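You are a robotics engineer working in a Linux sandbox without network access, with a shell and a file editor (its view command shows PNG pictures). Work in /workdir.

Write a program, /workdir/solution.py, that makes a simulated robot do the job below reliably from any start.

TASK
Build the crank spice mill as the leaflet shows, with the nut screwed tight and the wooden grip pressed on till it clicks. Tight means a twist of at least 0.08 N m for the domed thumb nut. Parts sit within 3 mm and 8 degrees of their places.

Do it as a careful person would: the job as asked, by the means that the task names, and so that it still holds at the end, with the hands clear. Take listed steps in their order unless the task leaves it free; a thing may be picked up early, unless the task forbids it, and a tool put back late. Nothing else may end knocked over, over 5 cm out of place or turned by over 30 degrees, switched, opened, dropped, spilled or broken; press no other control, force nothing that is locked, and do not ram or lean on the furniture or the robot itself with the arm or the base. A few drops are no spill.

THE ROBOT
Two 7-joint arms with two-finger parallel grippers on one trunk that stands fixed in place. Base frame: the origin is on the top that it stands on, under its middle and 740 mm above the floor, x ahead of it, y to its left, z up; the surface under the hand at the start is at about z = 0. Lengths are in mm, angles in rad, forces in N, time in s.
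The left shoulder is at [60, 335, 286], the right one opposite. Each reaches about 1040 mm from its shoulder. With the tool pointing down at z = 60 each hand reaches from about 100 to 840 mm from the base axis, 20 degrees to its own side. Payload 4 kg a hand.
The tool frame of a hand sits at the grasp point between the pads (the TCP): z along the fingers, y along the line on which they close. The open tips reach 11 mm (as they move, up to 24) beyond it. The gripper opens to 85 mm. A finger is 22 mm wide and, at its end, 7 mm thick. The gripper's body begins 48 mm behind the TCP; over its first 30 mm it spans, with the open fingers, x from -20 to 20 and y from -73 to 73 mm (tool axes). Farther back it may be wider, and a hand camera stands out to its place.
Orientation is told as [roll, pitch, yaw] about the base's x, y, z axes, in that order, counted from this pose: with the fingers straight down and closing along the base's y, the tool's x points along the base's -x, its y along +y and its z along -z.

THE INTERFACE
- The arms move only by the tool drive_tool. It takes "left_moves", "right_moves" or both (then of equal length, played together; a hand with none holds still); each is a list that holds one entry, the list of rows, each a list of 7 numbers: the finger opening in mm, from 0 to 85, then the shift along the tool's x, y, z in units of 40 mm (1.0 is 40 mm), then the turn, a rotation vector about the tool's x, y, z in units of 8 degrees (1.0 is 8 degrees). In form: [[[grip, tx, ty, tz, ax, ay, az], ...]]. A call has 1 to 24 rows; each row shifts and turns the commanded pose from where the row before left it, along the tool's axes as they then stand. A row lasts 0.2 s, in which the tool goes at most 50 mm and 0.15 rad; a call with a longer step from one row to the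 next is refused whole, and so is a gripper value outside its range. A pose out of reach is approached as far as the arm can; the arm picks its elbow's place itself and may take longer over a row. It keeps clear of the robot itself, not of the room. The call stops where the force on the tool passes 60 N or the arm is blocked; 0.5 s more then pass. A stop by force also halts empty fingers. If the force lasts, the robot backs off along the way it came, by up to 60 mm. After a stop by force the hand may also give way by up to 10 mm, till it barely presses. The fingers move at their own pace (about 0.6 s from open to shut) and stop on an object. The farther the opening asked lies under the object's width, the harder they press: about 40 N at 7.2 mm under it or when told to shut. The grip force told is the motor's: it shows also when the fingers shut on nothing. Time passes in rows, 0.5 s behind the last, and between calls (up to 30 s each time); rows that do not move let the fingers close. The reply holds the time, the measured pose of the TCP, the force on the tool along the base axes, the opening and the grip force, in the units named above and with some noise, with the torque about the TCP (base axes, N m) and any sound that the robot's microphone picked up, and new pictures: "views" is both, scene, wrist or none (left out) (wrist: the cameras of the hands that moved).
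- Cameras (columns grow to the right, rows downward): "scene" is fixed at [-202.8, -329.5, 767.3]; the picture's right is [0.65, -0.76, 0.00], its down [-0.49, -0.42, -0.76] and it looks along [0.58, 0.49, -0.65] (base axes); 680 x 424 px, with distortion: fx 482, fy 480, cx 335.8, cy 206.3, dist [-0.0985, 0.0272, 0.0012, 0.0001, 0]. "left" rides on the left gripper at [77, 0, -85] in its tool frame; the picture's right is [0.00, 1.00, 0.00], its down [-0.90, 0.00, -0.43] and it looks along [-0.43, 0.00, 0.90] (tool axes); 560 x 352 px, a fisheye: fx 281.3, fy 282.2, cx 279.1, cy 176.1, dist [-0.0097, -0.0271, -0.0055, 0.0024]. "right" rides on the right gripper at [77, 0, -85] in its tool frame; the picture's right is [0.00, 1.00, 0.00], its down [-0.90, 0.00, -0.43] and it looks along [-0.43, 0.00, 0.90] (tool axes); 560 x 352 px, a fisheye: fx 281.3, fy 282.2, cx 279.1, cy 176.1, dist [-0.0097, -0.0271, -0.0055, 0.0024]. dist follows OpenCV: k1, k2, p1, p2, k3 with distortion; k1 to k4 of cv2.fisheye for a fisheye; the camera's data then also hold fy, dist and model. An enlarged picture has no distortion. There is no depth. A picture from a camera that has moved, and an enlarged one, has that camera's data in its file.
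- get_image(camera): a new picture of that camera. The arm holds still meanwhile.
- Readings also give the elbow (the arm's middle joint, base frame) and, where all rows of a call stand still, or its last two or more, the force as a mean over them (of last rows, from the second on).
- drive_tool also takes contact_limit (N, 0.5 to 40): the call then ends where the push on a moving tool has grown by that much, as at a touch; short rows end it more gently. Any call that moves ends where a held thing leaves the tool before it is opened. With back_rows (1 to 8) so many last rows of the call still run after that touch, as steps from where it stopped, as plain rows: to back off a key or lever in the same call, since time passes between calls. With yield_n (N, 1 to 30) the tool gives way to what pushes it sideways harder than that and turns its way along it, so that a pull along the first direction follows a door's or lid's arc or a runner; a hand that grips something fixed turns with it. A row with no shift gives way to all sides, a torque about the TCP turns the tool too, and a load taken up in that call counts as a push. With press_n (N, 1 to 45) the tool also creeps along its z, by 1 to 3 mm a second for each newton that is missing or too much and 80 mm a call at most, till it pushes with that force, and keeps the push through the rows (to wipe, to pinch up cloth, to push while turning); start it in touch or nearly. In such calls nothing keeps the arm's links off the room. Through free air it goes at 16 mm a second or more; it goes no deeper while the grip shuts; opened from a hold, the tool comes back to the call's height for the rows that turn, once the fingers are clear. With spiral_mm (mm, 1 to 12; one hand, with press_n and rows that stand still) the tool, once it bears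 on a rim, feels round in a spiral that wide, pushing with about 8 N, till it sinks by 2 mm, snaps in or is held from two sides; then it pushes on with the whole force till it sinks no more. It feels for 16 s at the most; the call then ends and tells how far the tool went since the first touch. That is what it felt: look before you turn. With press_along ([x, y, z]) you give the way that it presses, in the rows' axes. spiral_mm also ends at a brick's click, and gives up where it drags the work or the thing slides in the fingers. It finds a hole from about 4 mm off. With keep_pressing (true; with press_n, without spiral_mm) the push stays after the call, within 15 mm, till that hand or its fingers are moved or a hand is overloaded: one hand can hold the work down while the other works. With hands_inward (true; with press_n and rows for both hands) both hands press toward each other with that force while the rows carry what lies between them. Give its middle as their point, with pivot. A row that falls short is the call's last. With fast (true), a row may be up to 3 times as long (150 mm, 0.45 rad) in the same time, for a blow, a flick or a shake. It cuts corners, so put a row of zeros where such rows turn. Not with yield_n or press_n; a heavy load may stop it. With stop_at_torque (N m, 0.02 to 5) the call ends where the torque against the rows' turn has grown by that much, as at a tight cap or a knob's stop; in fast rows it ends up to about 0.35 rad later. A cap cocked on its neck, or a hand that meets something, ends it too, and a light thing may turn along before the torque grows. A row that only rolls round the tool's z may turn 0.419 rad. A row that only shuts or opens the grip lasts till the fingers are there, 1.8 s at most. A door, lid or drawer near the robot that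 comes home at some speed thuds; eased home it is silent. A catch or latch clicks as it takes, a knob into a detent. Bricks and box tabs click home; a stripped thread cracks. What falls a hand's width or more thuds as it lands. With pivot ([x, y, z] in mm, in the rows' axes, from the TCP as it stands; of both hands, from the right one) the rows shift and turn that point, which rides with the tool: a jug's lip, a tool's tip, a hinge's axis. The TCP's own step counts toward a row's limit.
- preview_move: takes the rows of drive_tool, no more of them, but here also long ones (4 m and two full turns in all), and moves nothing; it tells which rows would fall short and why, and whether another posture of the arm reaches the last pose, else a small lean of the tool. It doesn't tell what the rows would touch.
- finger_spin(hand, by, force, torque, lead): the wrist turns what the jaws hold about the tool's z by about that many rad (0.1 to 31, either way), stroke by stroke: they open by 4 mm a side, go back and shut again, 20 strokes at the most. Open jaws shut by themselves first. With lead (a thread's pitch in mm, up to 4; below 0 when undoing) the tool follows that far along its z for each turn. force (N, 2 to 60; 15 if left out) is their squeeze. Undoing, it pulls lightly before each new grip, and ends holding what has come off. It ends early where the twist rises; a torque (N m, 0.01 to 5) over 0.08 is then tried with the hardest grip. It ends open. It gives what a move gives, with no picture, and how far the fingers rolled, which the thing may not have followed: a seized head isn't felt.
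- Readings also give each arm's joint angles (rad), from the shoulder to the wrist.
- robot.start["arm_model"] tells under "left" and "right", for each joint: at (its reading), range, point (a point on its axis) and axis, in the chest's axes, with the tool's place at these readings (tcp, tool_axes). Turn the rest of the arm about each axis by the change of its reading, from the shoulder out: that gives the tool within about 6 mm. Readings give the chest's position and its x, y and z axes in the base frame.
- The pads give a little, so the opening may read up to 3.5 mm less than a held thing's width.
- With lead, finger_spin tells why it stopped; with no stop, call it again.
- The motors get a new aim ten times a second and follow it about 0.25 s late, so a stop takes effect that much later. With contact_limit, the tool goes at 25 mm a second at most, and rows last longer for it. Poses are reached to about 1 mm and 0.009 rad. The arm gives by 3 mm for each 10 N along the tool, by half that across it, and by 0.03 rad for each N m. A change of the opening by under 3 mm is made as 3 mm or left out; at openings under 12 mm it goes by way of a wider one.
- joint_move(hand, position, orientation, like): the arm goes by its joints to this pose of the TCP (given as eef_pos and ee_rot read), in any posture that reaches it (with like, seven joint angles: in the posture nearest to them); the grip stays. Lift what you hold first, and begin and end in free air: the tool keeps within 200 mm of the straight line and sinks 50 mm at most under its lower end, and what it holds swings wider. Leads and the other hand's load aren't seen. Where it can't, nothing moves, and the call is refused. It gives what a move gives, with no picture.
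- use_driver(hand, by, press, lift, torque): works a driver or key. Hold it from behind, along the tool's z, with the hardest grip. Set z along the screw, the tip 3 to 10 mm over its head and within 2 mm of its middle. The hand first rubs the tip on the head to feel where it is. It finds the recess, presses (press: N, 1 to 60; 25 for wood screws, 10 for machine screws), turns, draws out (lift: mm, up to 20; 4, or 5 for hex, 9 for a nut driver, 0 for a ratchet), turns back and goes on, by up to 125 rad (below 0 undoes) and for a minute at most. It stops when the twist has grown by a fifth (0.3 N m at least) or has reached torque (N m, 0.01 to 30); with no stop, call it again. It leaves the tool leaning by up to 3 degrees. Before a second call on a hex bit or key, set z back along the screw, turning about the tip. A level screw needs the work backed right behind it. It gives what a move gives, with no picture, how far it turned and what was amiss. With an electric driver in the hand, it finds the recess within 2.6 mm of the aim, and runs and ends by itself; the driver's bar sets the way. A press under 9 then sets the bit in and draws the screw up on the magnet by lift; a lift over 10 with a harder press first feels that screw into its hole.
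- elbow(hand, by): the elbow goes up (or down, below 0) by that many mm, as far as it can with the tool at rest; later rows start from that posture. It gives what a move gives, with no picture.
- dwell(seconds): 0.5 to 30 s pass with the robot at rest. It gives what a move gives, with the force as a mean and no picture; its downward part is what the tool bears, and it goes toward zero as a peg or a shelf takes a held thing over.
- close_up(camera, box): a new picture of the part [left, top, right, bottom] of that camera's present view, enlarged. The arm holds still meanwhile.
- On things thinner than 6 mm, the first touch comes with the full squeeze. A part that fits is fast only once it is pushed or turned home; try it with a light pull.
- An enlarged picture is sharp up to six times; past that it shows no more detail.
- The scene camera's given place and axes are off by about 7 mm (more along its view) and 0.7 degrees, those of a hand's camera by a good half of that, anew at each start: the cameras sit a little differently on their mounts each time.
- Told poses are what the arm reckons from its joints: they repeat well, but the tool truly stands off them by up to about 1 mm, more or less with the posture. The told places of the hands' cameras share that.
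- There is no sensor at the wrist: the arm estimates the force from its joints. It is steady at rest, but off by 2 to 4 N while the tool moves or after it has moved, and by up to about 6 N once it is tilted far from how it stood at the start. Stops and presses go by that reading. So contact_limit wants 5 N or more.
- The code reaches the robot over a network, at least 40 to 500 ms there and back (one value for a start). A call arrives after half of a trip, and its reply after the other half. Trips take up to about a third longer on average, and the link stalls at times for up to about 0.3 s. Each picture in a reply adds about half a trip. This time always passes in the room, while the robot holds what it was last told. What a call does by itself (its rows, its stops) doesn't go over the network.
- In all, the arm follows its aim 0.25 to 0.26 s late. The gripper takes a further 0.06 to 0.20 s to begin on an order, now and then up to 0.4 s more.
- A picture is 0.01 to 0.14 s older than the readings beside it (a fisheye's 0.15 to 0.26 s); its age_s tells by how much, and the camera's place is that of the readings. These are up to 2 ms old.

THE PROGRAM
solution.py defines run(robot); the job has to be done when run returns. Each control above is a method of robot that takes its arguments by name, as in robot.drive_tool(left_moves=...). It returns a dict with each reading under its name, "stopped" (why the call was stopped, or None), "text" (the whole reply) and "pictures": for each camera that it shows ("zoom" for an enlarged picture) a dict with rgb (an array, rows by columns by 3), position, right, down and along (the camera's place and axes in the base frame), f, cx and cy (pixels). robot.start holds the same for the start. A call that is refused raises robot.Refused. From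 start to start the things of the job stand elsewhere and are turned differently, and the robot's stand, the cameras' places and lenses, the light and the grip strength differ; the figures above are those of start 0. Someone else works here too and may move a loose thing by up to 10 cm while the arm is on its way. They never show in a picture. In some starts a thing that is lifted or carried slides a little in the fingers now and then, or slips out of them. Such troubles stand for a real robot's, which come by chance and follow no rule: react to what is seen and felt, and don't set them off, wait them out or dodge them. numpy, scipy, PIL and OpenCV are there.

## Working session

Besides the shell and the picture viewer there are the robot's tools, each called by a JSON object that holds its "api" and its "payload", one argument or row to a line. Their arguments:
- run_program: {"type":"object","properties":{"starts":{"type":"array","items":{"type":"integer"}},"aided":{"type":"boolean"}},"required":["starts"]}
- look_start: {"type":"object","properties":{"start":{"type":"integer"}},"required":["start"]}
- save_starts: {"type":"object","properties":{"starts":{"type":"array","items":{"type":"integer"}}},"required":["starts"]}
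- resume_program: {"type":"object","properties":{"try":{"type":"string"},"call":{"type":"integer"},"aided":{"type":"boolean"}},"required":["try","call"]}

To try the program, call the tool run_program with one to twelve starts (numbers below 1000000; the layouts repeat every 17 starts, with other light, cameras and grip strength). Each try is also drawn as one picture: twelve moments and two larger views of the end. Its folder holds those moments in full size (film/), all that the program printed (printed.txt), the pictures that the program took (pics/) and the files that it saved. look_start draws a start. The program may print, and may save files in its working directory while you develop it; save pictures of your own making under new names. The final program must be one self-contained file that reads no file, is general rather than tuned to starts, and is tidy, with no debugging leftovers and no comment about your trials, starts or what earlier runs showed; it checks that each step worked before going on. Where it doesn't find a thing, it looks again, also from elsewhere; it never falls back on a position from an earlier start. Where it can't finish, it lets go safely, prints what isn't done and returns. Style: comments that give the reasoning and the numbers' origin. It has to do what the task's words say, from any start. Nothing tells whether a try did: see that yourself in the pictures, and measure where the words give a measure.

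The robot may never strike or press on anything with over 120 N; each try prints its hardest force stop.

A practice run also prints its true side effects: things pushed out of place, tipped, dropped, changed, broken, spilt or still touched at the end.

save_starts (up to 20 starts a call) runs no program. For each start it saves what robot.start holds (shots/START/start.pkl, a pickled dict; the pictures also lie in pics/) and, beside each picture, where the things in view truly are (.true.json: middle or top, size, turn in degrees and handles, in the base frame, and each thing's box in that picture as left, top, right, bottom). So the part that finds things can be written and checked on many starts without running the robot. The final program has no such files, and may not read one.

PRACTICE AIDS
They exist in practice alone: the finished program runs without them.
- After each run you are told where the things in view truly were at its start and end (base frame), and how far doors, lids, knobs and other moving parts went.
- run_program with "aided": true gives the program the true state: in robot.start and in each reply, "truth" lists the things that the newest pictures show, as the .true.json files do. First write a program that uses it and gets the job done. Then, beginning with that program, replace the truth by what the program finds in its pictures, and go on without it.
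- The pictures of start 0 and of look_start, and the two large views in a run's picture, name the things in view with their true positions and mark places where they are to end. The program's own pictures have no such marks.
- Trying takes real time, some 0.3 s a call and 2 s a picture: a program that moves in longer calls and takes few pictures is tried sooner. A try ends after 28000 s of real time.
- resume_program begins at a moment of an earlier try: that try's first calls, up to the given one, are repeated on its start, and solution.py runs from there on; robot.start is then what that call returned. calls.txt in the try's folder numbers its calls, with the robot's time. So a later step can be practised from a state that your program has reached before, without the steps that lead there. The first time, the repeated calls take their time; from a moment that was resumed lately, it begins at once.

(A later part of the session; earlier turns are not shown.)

View /tmp/a.png

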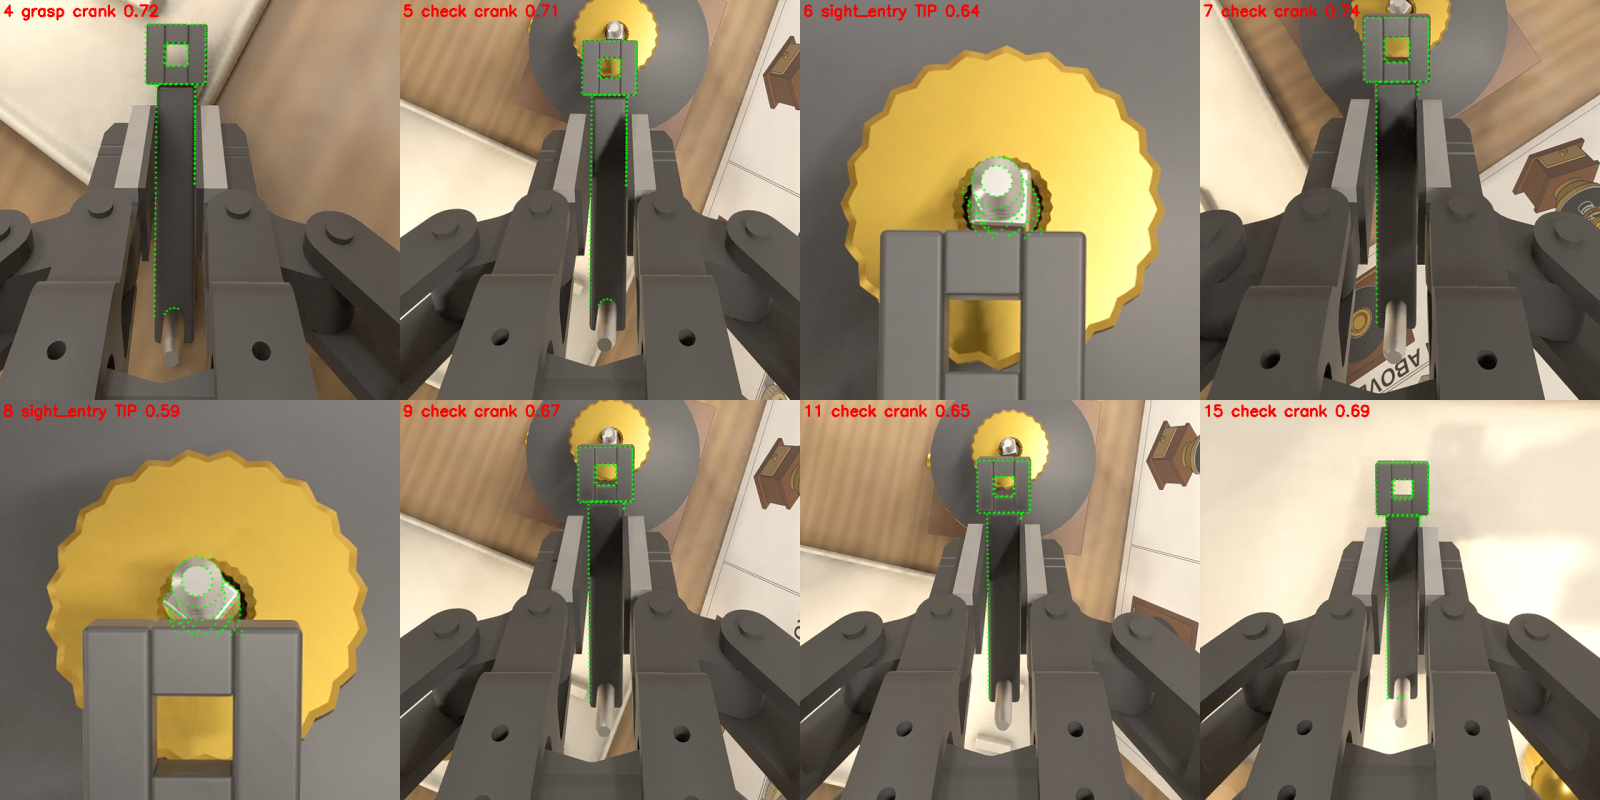

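```bash
cd /workdir; wc -l dev/p*.py dev/dbg.py; cat dev/mk.sh; cat /tmp/sub.py; cat dev/p1_frames.py dev/p6_arm.py
```

```text
   121 dev/p1_frames.py
    75 dev/p2_view.py
   204 dev/p3_shape.py
   141 dev/p4_fit.py
    89 dev/p5_chart.py
   220 dev/p6_arm.py
    83 dev/p7_parts.py
   103 dev/p8_bench.py
   127 dev/p9a_mover.py
   168 dev/p9b_finder.py
   278 dev/p9c_handler.py
   470 dev/p9d_builder.py
   109 dev/dbg.py
  2188 total
# sh dev/mk.sh [run step]: debug build, optionally resuming a run at a step;  sh dev/mk.sh final
cd /workdir
if [ "$1" = final ]; then cat dev/p[0-9]*_*.py > solution.py; else cat dev/p[0-9]*_*.py dev/dbg.py > solution.py; fi
if [ -n "$2" ]; then python3 - "$1" "$2" <<'PY'
import sys,glob,base64,pickle
d=sorted(glob.glob(f'/workdir/runs/{sys.argv[1]}*'))[-1]; b=open(f'{d}/state{sys.argv[2]}.pkl','rb').read()
s=open('solution.py').read().replace('#RESUME#','RESUME = %r'%base64.b64encode(b)); open('solution.py','w').write(s)
print(d.split('/')[-1],'call',pickle.loads(b)['call'])
PY
fi
python3 -m pyflakes solution.py 2>/dev/null | grep -v redefinition; python3 -c "exec(open('solution.py').read())"
import os
def sub(f,a,b,n=1):
    f=[x for x in os.listdir('/workdir/dev') if x.startswith(f)][0]; f='/workdir/dev/'+f
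    s=open(f).read(); assert s.count(a)>=1,(f,a); assert n==0 or s.count(a)==1,('many',f,a); open(f,'w').write(s.replace(a,b))
import collections
import functools
import itertools

import cv2
import numpy as np
from scipy.optimize import least_squares
from scipy.spatial.transform import Rotation

# ======================================================================================
# Frames. A pose is a 4 x 4 matrix; lengths are in mm and angles in rad.
# ======================================================================================

UP = np.array([0.0, 0.0, 1.0])
FINGERS_DOWN = np.diag([-1.0, 1.0, -1.0])  # the tool's axes at roll = pitch = yaw = 0


class Trouble(Exception):
    """A step didn't work out. The text says what was seen or felt."""


def pose(rotation=None, place=(0, 0, 0)):
    matrix = np.eye(4)
    if rotation is not None:
        matrix[:3, :3] = rotation
    matrix[:3, 3] = place
    return matrix


def inverse(frame):
    return pose(frame[:3, :3].T, -frame[:3, :3].T @ frame[:3, 3])


def carry(frame, points):
    """Points given in a frame, told in that frame's parent."""
    return np.asarray(points, float) @ frame[:3, :3].T + frame[:3, 3]


def shifted(frame, by):
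    return pose(frame[:3, :3], frame[:3, 3] + by)


def turn(vector):
    return Rotation.from_rotvec(np.array(vector, float)).as_matrix()


def turn_vector(rotation):
    return Rotation.from_matrix(rotation).as_rotvec()


def about_z(angle):
    return turn([0, 0, angle])


def unit(vectors):
    vectors = np.asarray(vectors, float)
    return vectors / (np.linalg.norm(vectors, axis=-1, keepdims=True) + 1e-12)


def wrap(angle, period=2 * np.pi):
    return (angle + period / 2) % period - period / 2


def heading(vector):
    return np.arctan2(vector[1], vector[0])


def level(angle):
    """The level unit vector with that heading."""
    return np.array([np.cos(angle), np.sin(angle), 0.0])


def angle_between(a, b):
    return np.arctan2(np.linalg.norm(np.cross(a, b)), np.dot(a, b))


def angle_about(axis, a, b):
    """The signed angle from direction a to direction b, both square to the axis."""
    return np.arctan2(np.cross(a, b) @ axis, np.dot(a, b))


def turn_onto(a, b):
    """The shortest turn that takes direction a to direction b."""
    return turn(unit(np.cross(a, b)) * angle_between(a, b))


def downward(yaw, lean=0.0):
    """Tool axes with the fingers down, then leant about the line on which they close.
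    A lean below 0 swings the fingertips ahead, away from the camera's side."""
    return about_z(yaw) @ turn([0, lean, 0]) @ FINGERS_DOWN


def blend(a, b, share):
    between = turn_vector(a[:3, :3].T @ b[:3, :3])
    return pose(a[:3, :3] @ turn(share * between), a[:3, 3] + share * (b[:3, 3] - a[:3, 3]))


def circle(count):
    return np.arange(count) * 2 * np.pi / count


def ball(centre, radius):
    """Six points that span a ball."""
    return centre + radius * np.vstack([np.eye(3), -np.eye(3)])


def upright(frame, height):
    """The level frame over the same spot and with the same heading, at that height."""
    return pose(about_z(heading(frame[:3, 0])), [*frame[:2, 3], height])


def tilt(frame):
    return angle_between(frame[:3, 2], UP)


def gap(a, b):
    """How far two poses are apart, as (mm, rad)."""
    return (np.linalg.norm(a[:3, 3] - b[:3, 3]),
            np.linalg.norm(turn_vector(a[:3, :3].T @ b[:3, :3])))


# ======================================================================================
# Arms
# ======================================================================================

ROW_MM, ROW_RAD = 40.0, np.radians(8)  # the units of a row of drive_tool
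MOST_ROWS = 24
UPPER_ARM, FOREARM, HAND = 421.0, 314.0, 310.0  # between the joints' points in arm_model
NOMINAL_MOUNT = pose(np.array([[0, -0.9024, -0.431], [1, 0, 0], [0, -0.431, 0.9024]]),
                     [77, 0, -85])
WIDE_OPEN = 85.0


class Rig:
    """The robot with its latest readings."""

    def __init__(self, robot):
        self.robot = robot
        self.reading = robot.start
        self.left, self.right = Arm(self, "left"), Arm(self, "right")
        self.arms = (self.left, self.right)
        self.heard = ""  # what the microphone picked up since this was last cleared

    def call(self, control, **arguments):
        try:
            self.reading = getattr(self.robot, control)(**arguments)
        except self.robot.Refused as refusal:
            raise Trouble(f"{control} was refused: {refusal}") from refusal
        self.heard += "".join(line for line in self.reading["text"].splitlines()
                              if line.startswith("heard"))
        return self.reading

    def other(self, arm):
        return self.right if arm is self.left else self.left


class Arm:
    """One arm, its gripper and its camera."""

    def __init__(self, rig, side):
        self.rig, self.side = rig, side
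        model = rig.robot.start["arm_model"][side]
        self.shoulder = np.add(rig.reading["chest position"], [*model["point"][0][:2], 0])
        # The left arm's turning joints count the other way round.
        self.mirror = np.where(np.arange(7) % 2, 1.0, np.sign(model["axis"][0][2]))
        self.mount = NOMINAL_MOUNT.copy()  # the camera in the tool's frame
        self.aim = self.pose  # rows count from the commanded pose, so it is kept track of
        self.opening = min(WIDE_OPEN, self.width)
        self.load = None  # what it holds
        self.needed = False  # whether it has to stay where it is

    def read(self, name):
        return np.array(self.rig.reading[f"{self.side}_{name}"], float)

    @property
    def pose(self):
        axes = Rotation.from_euler("xyz", self.read("ee_rot")).as_matrix() @ FINGERS_DOWN
        return pose(axes, self.read("eef_pos"))

    @property
    def width(self):
        return float(self.read("grip_width"))

    # ---------------------------------------------------------------- reach

    def posture(self, tool):
        """The joint angles for a tool pose with the elbow straight up, as the right arm
        counts them, and the distance from shoulder to wrist. The last angle, the roll, is 0
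        with the camera on the side away from the shoulder."""
        fingers = tool[:3, 2]
        span = tool[:3, 3] - HAND * fingers - self.shoulder
        stretch = np.linalg.norm(span)
        at_wrist, at_shoulder = (
            np.arccos(np.clip((stretch ** 2 + a ** 2 - b ** 2) / (2 * stretch * a), -1, 1))
            for a, b in ((FOREARM, UPPER_ARM), (UPPER_ARM, FOREARM)))
        sideways = level(heading(span) + np.pi / 2)
        forearm = turn(sideways * at_wrist) @ unit(span)
        hinge = unit(np.cross(forearm, fingers))
        hinge = hinge if hinge @ sideways >= 0 else -hinge
        return np.array([heading(span), angle_between(UP, span) - at_shoulder, 0.0,
                         at_wrist + at_shoulder, angle_about(-forearm, sideways, hinge),
                         angle_about(hinge, forearm, fingers),
                         angle_about(-fingers, -hinge, tool[:3, 1])]), stretch

    def strain(self, tool):
        """0 well inside the joints' ranges, 1 or more at their ends. The elbow's range gives
        stretches of 244 to 735 mm; the wrist bends by 2.04 and rolls by 3.05 rad."""
        joints, stretch = self.posture(tool)
        return max(0.0, (310 - stretch) / 55, (stretch - 670) / 57, (abs(joints[5]) - 1.6) / 0.4,
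                   (abs(joints[6]) - 2.1) / 0.7)

    def route_strain(self, route):
        """The strain along a route. The roll is counted on from its reading, as the wrist
        can't pass from one end of its range to the other."""
        strains = list(map(self.strain, route))
        rolls = np.abs(np.unwrap([self.read("joint angles")[6] * self.mirror[6],
                                  *(self.posture(tool)[0][6] for tool in route)]))
        return max(0.3, *strains) + 0.3 * np.mean(strains) + 5 * max(0, rolls.max() - 3.15)

    def routes(self, start, goal):
        """Lists of poses from start to goal: straight or round the shoulder, with the hand
        turning either way."""
        a, b = start[:3, 3] - self.shoulder, goal[:3, 3] - self.shoulder
        short = wrap(heading(goal[:3, 1]) - heading(start[:3, 1]))
        for spin in (short, short - np.copysign(2 * np.pi, short)):
            unspun = pose(about_z(-spin) @ goal[:3, :3], goal[:3, 3])
            distance, angle = gap(start, unspun)
            shares = np.linspace(0, 1, int(max(distance / 30, (angle + abs(spin)) / 0.2)) + 2)[1:]
            for bow in (0.0, 0.5, 1.0):
                route = []
                for share in shares:
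                    straight = blend(start, unspun, share)
                    radius = (1 - share) * np.hypot(*a[:2]) + share * np.hypot(*b[:2])
                    arc = radius * level(heading(a) + share * wrap(heading(b) - heading(a)))
                    aside = (self.shoulder + arc - straight[:3, 3]) * [1, 1, 0]
                    route.append(pose(about_z(share * spin) @ straight[:3, :3],
                                      straight[:3, 3] + bow * aside))
                yield route

    # ---------------------------------------------------------------- moves

    def rows_to(self, goals, step, turn_step):
        """Rows, and the pose after each, that lead through the goals in straight lines."""
        rows, here = [], self.aim
        for goal in goals:
            distance, angle = gap(here, goal)
            count = int(max(1, np.ceil(distance / step), np.ceil(angle / turn_step)))
            start = here
            for k in range(1, count + 1):
                there = blend(start, goal, k / count)
                change = inverse(here) @ there
                numbers = [self.opening, *change[:3, 3] / ROW_MM,
                           *turn_vector(change[:3, :3]) / ROW_RAD]
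                rows.append(([float(number) for number in numbers], there))
                here = there
        return rows

    def drive(self, *goals, step=35.0, turn_step=0.13, rest=0, **options):
        """Go through the goals; `rest` rows more let the arm come to a stand. Returns why
        the move was stopped, or None."""
        rows = self.rows_to(list(goals) + [goals[-1]] * rest, step, turn_step)
        for first in range(0, len(rows), MOST_ROWS):
            part = rows[first:first + MOST_ROWS]
            moves = {f"{self.side}_moves": [[row for row, _ in part]]}
            stopped = self.rig.call("drive_tool", **moves, **options)["stopped"]
            self.aim = part[-1][1]
            if stopped:
                self.aim = self.pose
                return stopped
        return None

    def go(self, *goals, **options):
        """A move through free air, which has to arrive."""
        self.arrived(goals[-1], self.drive(*goals, **options))

    def arrived(self, goal, stopped):
        distance, angle = gap(self.pose, goal)
        if stopped or distance > 5 or angle > 0.04:
            self.aim = self.pose
            raise Trouble(f"the {self.side} hand fell {distance:.0f} mm and {angle:.2f} rad "
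                          f"short ({stopped or 'out of reach'})")

    def settle(self, goal, within=0.25, tries=5):
        """The joints stick by up to 1 mm; the readings show that, so aim off against it."""
        for _ in range(tries):
            distance, angle = gap(self.pose, goal)
            if distance < within and angle < 0.006:
                return
            here = self.pose
            axes = blend(pose(), pose(goal[:3, :3] @ here[:3, :3].T), 0.7)[:3, :3]
            self.drive(pose(axes @ self.aim[:3, :3],
                            self.aim[:3, 3] + 0.7 * (goal[:3, 3] - here[:3, 3])), rest=1)

    def swing(self, goal):
        """Go by the joints, and arrive with the elbow straight up."""
        like = self.posture(goal)[0] * self.mirror
        angles = Rotation.from_matrix(goal[:3, :3] @ FINGERS_DOWN).as_euler("xyz")
        stopped = self.rig.call("joint_move", hand=self.side, position=goal[:3, 3].tolist(),
                                orientation=angles.tolist(), like=like.tolist())["stopped"]
        self.aim = goal
        self.arrived(goal, stopped)

    def raise_elbow(self):
        """The reach is reckoned for an elbow straight up, but it drifts aside in long moves."""
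        joints = self.read("joint angles")
        if abs(joints[2] * np.sin(joints[1])) > 0.25:
            self.rig.call("elbow", hand=self.side, by=300)

    def jaws(self, opening):
        self.opening = float(np.clip(opening, 0, WIDE_OPEN))
        self.drive(self.aim)

    # ---------------------------------------------------------------- looks

    def snap(self):
        return View(self.rig.robot.get_image(camera=self.side)["pictures"][self.side], self)

    def zoom(self, points):
        """An enlarged picture of the patch that holds these points."""
        whole = View(self.rig.robot.start["pictures"][self.side], self)
        pixels = whole.project(points)
        low, high = pixels.min(axis=0), pixels.max(axis=0)
        half = max(np.max(high - low) / 2, 32)  # a smaller patch would show no more detail
        corners = np.clip((low + high) / 2 + [[-half], [half]], 0, whole.size)
        if np.min(corners[1] - corners[0]) < 24:
            return self.snap()
        box = np.round(corners).astype(int).ravel().tolist()
        return View(self.rig.robot.close_up(camera=self.side, box=box)["pictures"]["zoom"], self)

    def looking_at(self, point, height, yaw, slant, lean):
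        """The tool pose from which the camera sees a point from that height above it, along a
        line that is `slant` off the vertical."""
        axes = downward(yaw, lean)
        eye = point + height * (UP - np.tan(slant) * level(yaw))
        return pose(axes, eye - axes @ self.mount[:3, 3])

    def easy_yaw(self, point):
        """The yaw at which the wrist is in the middle of its roll over a point."""
        return heading(self.shoulder - point)
```

```bash
cd /workdir; cat dev/p9c_handler.py
```

```text
# ======================================================================================
# Taking things up and setting them down
# ======================================================================================

TOUCH = 6.0  # N; the force reading wanders by up to 4 N in a move
PAD = 11.0  # half a pad's width; things are held that far in from the fingertips as well
LEANS = (0, -0.25, 0.25, -0.45, 0.45, -0.65, 0.65)
RESTING = 1.5  # the cost of setting a thing down to take it anew, against strain and lean
# How wide a round thing is where it is pinched, and how far over its foot the fingertips
# end: that keeps them off what it will sit on.
PINCHES = {"ring burr": (52, 20.5), "cover": (24, 15.5), "collar": (18, 2.5),
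           "setting ring": (35, 2), "nut": (23.3, 2), "grip": (27.8, 10)}
# How far a held thing may have slid along and turned about the tool's axes: flat pads leave
# it little freedom but in their own plane.
SLIP = (2.0, 0.4, 3.0, 0.015, 0.1, 0.015)
RUN_UP = Box((-60, 60), (-195, 0), (6, 60))  # the room that the drawer needs before the body

Grasp = collections.namedtuple("Grasp", "cost tool width")


def pinch(point, yaw, lean, width, cost=0.0):
    """A grasp with the pads' middle over a point and their lowest corner at its height."""
    axes = downward(yaw, lean)
    pad = np.add(point, PAD * (np.cos(lean) + abs(np.sin(lean))) * UP)
    return Grasp(cost + abs(lean), pose(axes, pad - (tip_reach(width) - PAD) * axes[:, 2]), width)


def grasps(name, frame):
    """The ways to take a thing with this pose; the tool's poses are in the thing's frame."""
    if name == "hopper":  # wider than the jaws: pinch its rim, along the slope of its wall
        return [Grasp(0.0, pose(turn(np.cross(UP, outward) * 0.33) @ downward(yaw),
                                45 * outward + 47.2 * UP), 6.7)
                for yaw in circle(16) for outward in (level(yaw + np.pi / 2), level(yaw - np.pi / 2))]
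    if name == "body":  # between the hole in its top and one of its sides
        return [Grasp(0.0, pose(downward(side + yaw), 35.6 * level(side) + 89 * UP), 34.5)
                for side in circle(4) for yaw in (-np.pi / 2, np.pi / 2)]
    if name == "drawer":  # just behind its front, or in its middle if the fingers lean
        return [pinch([0, 42 if lean else 14, 8], yaw, lean, 78)
                for yaw in (-np.pi / 2, np.pi / 2) for lean in LEANS]
    if name == "spindle":  # by its square
        return [pinch([0, 0, 127], yaw, lean, 5.9) for yaw in circle(4) for lean in LEANS[:5]]
    if name == "crank":  # best near its balance point, with its eye in the camera's view
        found = [pinch([x, 0, height], yaw, lean, width, cost + 0.05 * yaw + 0.2 * height)
                 for x, width, cost in ((28, 11.6, 0), (0, 17.8, 0.15), (44, 11.6, 0.2), (58, 11.6, 0.5))
                 for yaw in (0, np.pi) for lean in LEANS for height in (1.0, 2.5)]
        roll = np.arctan2(frame[2, 1], frame[2, 2])
        if abs(roll) > 0.08:  # where it lies askew, level jaws may be all that fits
            unroll = pose(turn([-roll, 0, 0]), 3 * UP) @ pose(None, -(3 + 4 * abs(np.sin(roll))) * UP)
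            found += [grasp._replace(tool=unroll @ grasp.tool) for grasp in found]
        return found
    width, height = PINCHES[name]
    return [pinch(height * UP, yaw, lean, width) for yaw in circle(24) for lean in LEANS]


def tightness(room):
    """The cost of working with so many mm to spare."""
    return np.inf if room < 1.0 else max(0.0, 8 - room) / 7


class Load:
    """A thing in a gripper. `hold` is its pose in the tool's frame."""

    def __init__(self, arm, name, home, view):
        self.arm, self.name, self.shape = arm, name, SHAPES[name]
        self.home, self.width = home, arm.width
        self.hold = inverse(arm.pose) @ home
        # One picture tells distance poorly, but with the same error each time. So later fits
        # are compared with this one, taken while the thing still stands at a known height.
        self.seen = self.fitted(self.hold, view, 1.0).frame

    @property
    def frame(self):
        return self.arm.pose @ self.hold

    def bounds(self):
        return Placed(self.shape.box, self.hold[:3, 3], self.hold[:3, :3])

    def fitted(self, hold, view, doubt):
        sway = np.multiply(SLIP, [1, 3, 1, 3, 1, 1] if self.name == "hopper" else 1)
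        found = fit(self.shape, view.tool @ hold, [view], range(6), doubt, axes=view.tool[:3, :3],
                    sway=sway)
        found.frame = inverse(view.tool) @ found.frame
        return found

    def check(self):
        """Look whether the thing has slid in the fingers, and follow it if it has."""
        view = self.arm.zoom(ball(carry(self.frame, self.shape.middle), self.shape.reach + 8))
        found = max((self.fitted(self.seen, view, doubt) for doubt in (1.0, 4.0)),
                    key=lambda found: found.share)
        change = found.frame @ inverse(self.seen)
        moved = np.linalg.norm(carry(change @ self.hold, self.shape.cloud)
                               - carry(self.hold, self.shape.cloud), axis=1).max()
        if found.share < 0.6 * SIGHTED:
            raise Trouble(f"the {self.name} doesn't show in the fingers as it did")
        if moved > 0.7:
            self.hold, self.seen = change @ self.hold, found.frame


class Handler(Finder):
    """Picks things up so that they can be used, if need be by way of a rest on the bench."""

    def seating(self, arm, name, hold, width):
        """The cost of putting a thing that is held so in its place, and its pose there."""
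        raise NotImplementedError

    def takers(self, name):
        """The arms that could put a thing in its place."""
        raise NotImplementedError

    def loose(self):
        """The things that may be moved out of the way; the spindle needs its socket."""
        return [name for name in self.places
                if name not in ("spindle", "body", *FURNITURE, *self.built)]

    def plan(self, name, for_use, without=()):
        """The best (arm, grasp, opening) for a thing, or None."""
        frame, best = self.places[name], (np.inf, None)
        obstacles = {arm: self.obstacles(arm, (name, *without)) for arm in self.rig.arms}
        options = [(grasp.cost + arm.strain(frame @ grasp.tool), arm, grasp)
                   for arm in self.rig.arms for grasp in grasps(name, frame)]
        for cost, arm, grasp in sorted(options, key=lambda option: option[0]):
            tool = frame @ grasp.tool
            if cost >= best[0] or cost - grasp.cost > STRAIN_LIMIT:
                continue
            if self.headroom(gripper(grasp.width), tool) < 0.6:
                continue
            squeeze, opening = min(
                (extra + tightness(self.clearance(gripper(opening), tool, obstacles[arm])), opening)
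                for spare, extra in ((15, 0), (7, 0.2))
                for opening in [min(WIDE_OPEN, grasp.width + spare)])
            cost += squeeze + 0.5 * max(0, arm.strain(shifted(tool, 80 * UP)) - 0.5)
            if for_use and cost < best[0]:
                cost += min(RESTING, self.seating(arm, name, inverse(grasp.tool), grasp.width)[0])
            if cost < best[0]:
                best = cost, (arm, grasp, opening)
        return best[1]

    def blocker(self, name, plan):
        """The loose thing that lies on this one or leaves no room for the fingers, if any."""
        shape, frame = SHAPES[name], self.places[name]
        loose = [other for other in self.loose() if other != name]
        for other in loose:
            points = carry(inverse(frame) @ self.places[other], SHAPES[other].cloud)
            over = points[points[:, 2] > shape.middle[2], :2]
            if name in PINCHES and np.any(np.linalg.norm(over, axis=1) < shape.high[0] - 1):
                return other
        if plan is None:
            for other in sorted(loose, key=lambda other: gap(frame, self.places[other])[0])[:2]:
                if self.plan(name, False, [other]):
                    return other
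            raise Trouble(f"no hand can get at the {name}")
        return None

    def pick(self, name, for_use=True):
        """Take a thing up, and return the arm that holds it."""
        if name not in self.places:
            self.seek(name)
        plan = self.plan(name, for_use)
        self.locate(name, *(plan[0], heading(-(self.places[name] @ plan[1].tool)[:3, 0])) if plan else ())
        plan = self.plan(name, for_use)
        blocker = self.blocker(name, plan)
        if blocker and for_use:
            self.set_down(self.pick(blocker, False))
            return self.pick(name)
        if plan is None:
            raise Trouble(f"no hand can get at the {name}")
        self.grasp(name, *plan)
        plan[0].go(shifted(plan[0].aim, 25 * UP), step=8)
        return plan[0]

    def grasp(self, name, arm, grasp, opening):
        shape = SHAPES[name]

        def glance(frame, doubt, free=SLIDE):
            view = arm.zoom(ball(carry(frame, shape.middle), shape.reach + 8))
            found = fit(shape, frame, [view], free, doubt, self.bench.neighbours(name, frame),
                        sway=(3, 3, 1.5, 0.1, 0.1, 0.1))
            if found.share < 0.7 * SIGHTED:
                raise Trouble(f"the {name} is not where it was measured")
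            return found.frame, view

        tool = self.places[name] @ grasp.tool
        top = carry(self.places[name], shape.cloud)[:, 2].max()
        back = pose(None, [0, 0, (top + 12 - carry(tool, tip_reach(opening) * UP)[2]) / tool[2, 2]])
        self.travel(arm, tool @ back, opening)
        self.places[name], _ = glance(self.places[name], 2.0)
        tool = self.places[name] @ grasp.tool
        arm.go(tool @ back, rest=1)
        arm.settle(tool @ back, within=0.6)
        if arm.drive(arm.aim @ inverse(back), step=4, contact_limit=TOUCH + 2, rest=1):
            arm.go(arm.aim @ back, step=10)
            raise Trouble(f"the fingers met something on their way down to the {name}")
        arm.settle(tool, within=0.4)
        arm.jaws(grasp.width - 8 if name == "drawer" else 0)
        try:
            if not -3.5 < arm.width - grasp.width < 2.5:
                raise Trouble(f"the jaws shut to {arm.width:.1f} mm on the {name}")
            free = {"crank": range(6), "spindle": SLIDE + TILT, "drawer": SLIDE + SWIVEL,
                    "body": SLIDE + SWIVEL}.get(name, SLIDE)
            frame, view = glance(arm.pose @ inverse(grasp.tool), 1.5, free)
        except Trouble:
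            arm.jaws(opening)
            arm.go(arm.aim @ back, step=10)
            raise
        arm.load = Load(arm, name, frame, view)
        del self.places[name]

    def lower(self, arm, by, step=2.5):
        """Go straight down till a touch. True if there was one."""
        stopped = arm.drive(shifted(arm.aim, -by * UP), step=step, contact_limit=TOUCH, rest=2)
        self.still_held(arm)
        return bool(stopped)

    def still_held(self, arm):
        if arm.load and arm.width < arm.load.width - 2.5:
            raise Trouble(f"the {arm.load.name} has slipped out of the fingers")

    def release(self, arm):
        """Let go, and draw the fingers back along themselves till they are over the thing."""
        load, frame = arm.load, arm.load.frame
        arm.jaws(load.width + 11)
        self.places[load.name], arm.load = frame, None
        tip = carry(arm.aim, tip_reach(arm.opening) * UP)[2]
        top = carry(frame, load.shape.cloud)[:, 2].max()
        arm.go(arm.aim @ pose(None, [0, 0, (top + 12 - tip) / min(arm.aim[2, 2], -0.5)]), step=10, rest=2)

    def resting_place(self, arm):
        """A free place from which the held thing is easily taken again."""
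        load, best = arm.load, (np.inf, None)
        if load.name == "spindle":  # it stands only in its socket
            return load.home
        body, obstacles = self.places["body"], self.obstacles(arm)
        if load.name != "drawer" and "drawer" not in self.built:
            obstacles = np.vstack([obstacles, carry(self.site, RUN_UP.surface(15.0))])
        blocks, outline = gripper(min(WIDE_OPEN, load.width + 11)), [load.shape.box]
        stance = pose(None, load.shape.middle * [-1, -1, 0])
        if load.name == "crank":  # with the jaws level; if it is askew in them, it then falls flat
            roll = -np.arctan(load.hold[1, 2] / load.hold[1, 1])
            stance = stance @ pose(turn([roll, 0, 0]), 8.9 * abs(np.sin(roll)) * UP)
        ahead = body[:3, 3] - [170, 0, 0]
        spots = [np.array([x, body[1, 3] + aside, 0]) for x in range(150, 451, 30)
                 for aside in range(-330, 331, 30)]
        costs = [np.linalg.norm(spot - ahead) / 600 + min(
            taker.strain(pose(downward(taker.easy_yaw(spot)), spot + 25 * UP))
            for taker in self.takers(load.name)) for spot in spots]
        for cost, spot in sorted(zip(costs, spots), key=lambda entry: entry[0]):
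            for yaw in circle(12) if cost < best[0] else ():
                frame = pose(about_z(yaw), spot + self.bench.floor(spot) * UP) @ stance
                tool = frame @ inverse(load.hold)
                total = cost + arm.strain(tool)
                if total < min(best[0], cost + STRAIN_LIMIT):
                    total += tightness(min(self.clearance(outline, frame, obstacles) - 20,
                                           self.clearance(blocks, tool, obstacles)))
                    best = min(best, (total, frame), key=lambda entry: entry[0])
        if best[1] is None:
            raise Trouble(f"there is no room to set the {load.name} down")
        return best[1]

    def set_down(self, arm):
        frame = self.resting_place(arm)
        hover = shifted(frame, 20 * UP)
        self.travel(arm, hover @ inverse(arm.load.hold))
        arm.load.check()
        arm.go(hover @ inverse(arm.load.hold), rest=1)
        self.lower(arm, 21)
        self.release(arm)

    def fetch(self, name):
        """Get a thing into a hand that can put it in its place. Returns that arm."""
        for _ in range(4):
            arm = next((arm for arm in self.rig.arms if arm.load), None) or self.pick(name)
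            load = arm.load
            if load.name == name and self.seating(arm, name, load.hold, load.width)[0] < np.inf:
                return arm
            self.set_down(arm)
        raise Trouble(f"the {name} can't be taken in a way that suits its place")
```

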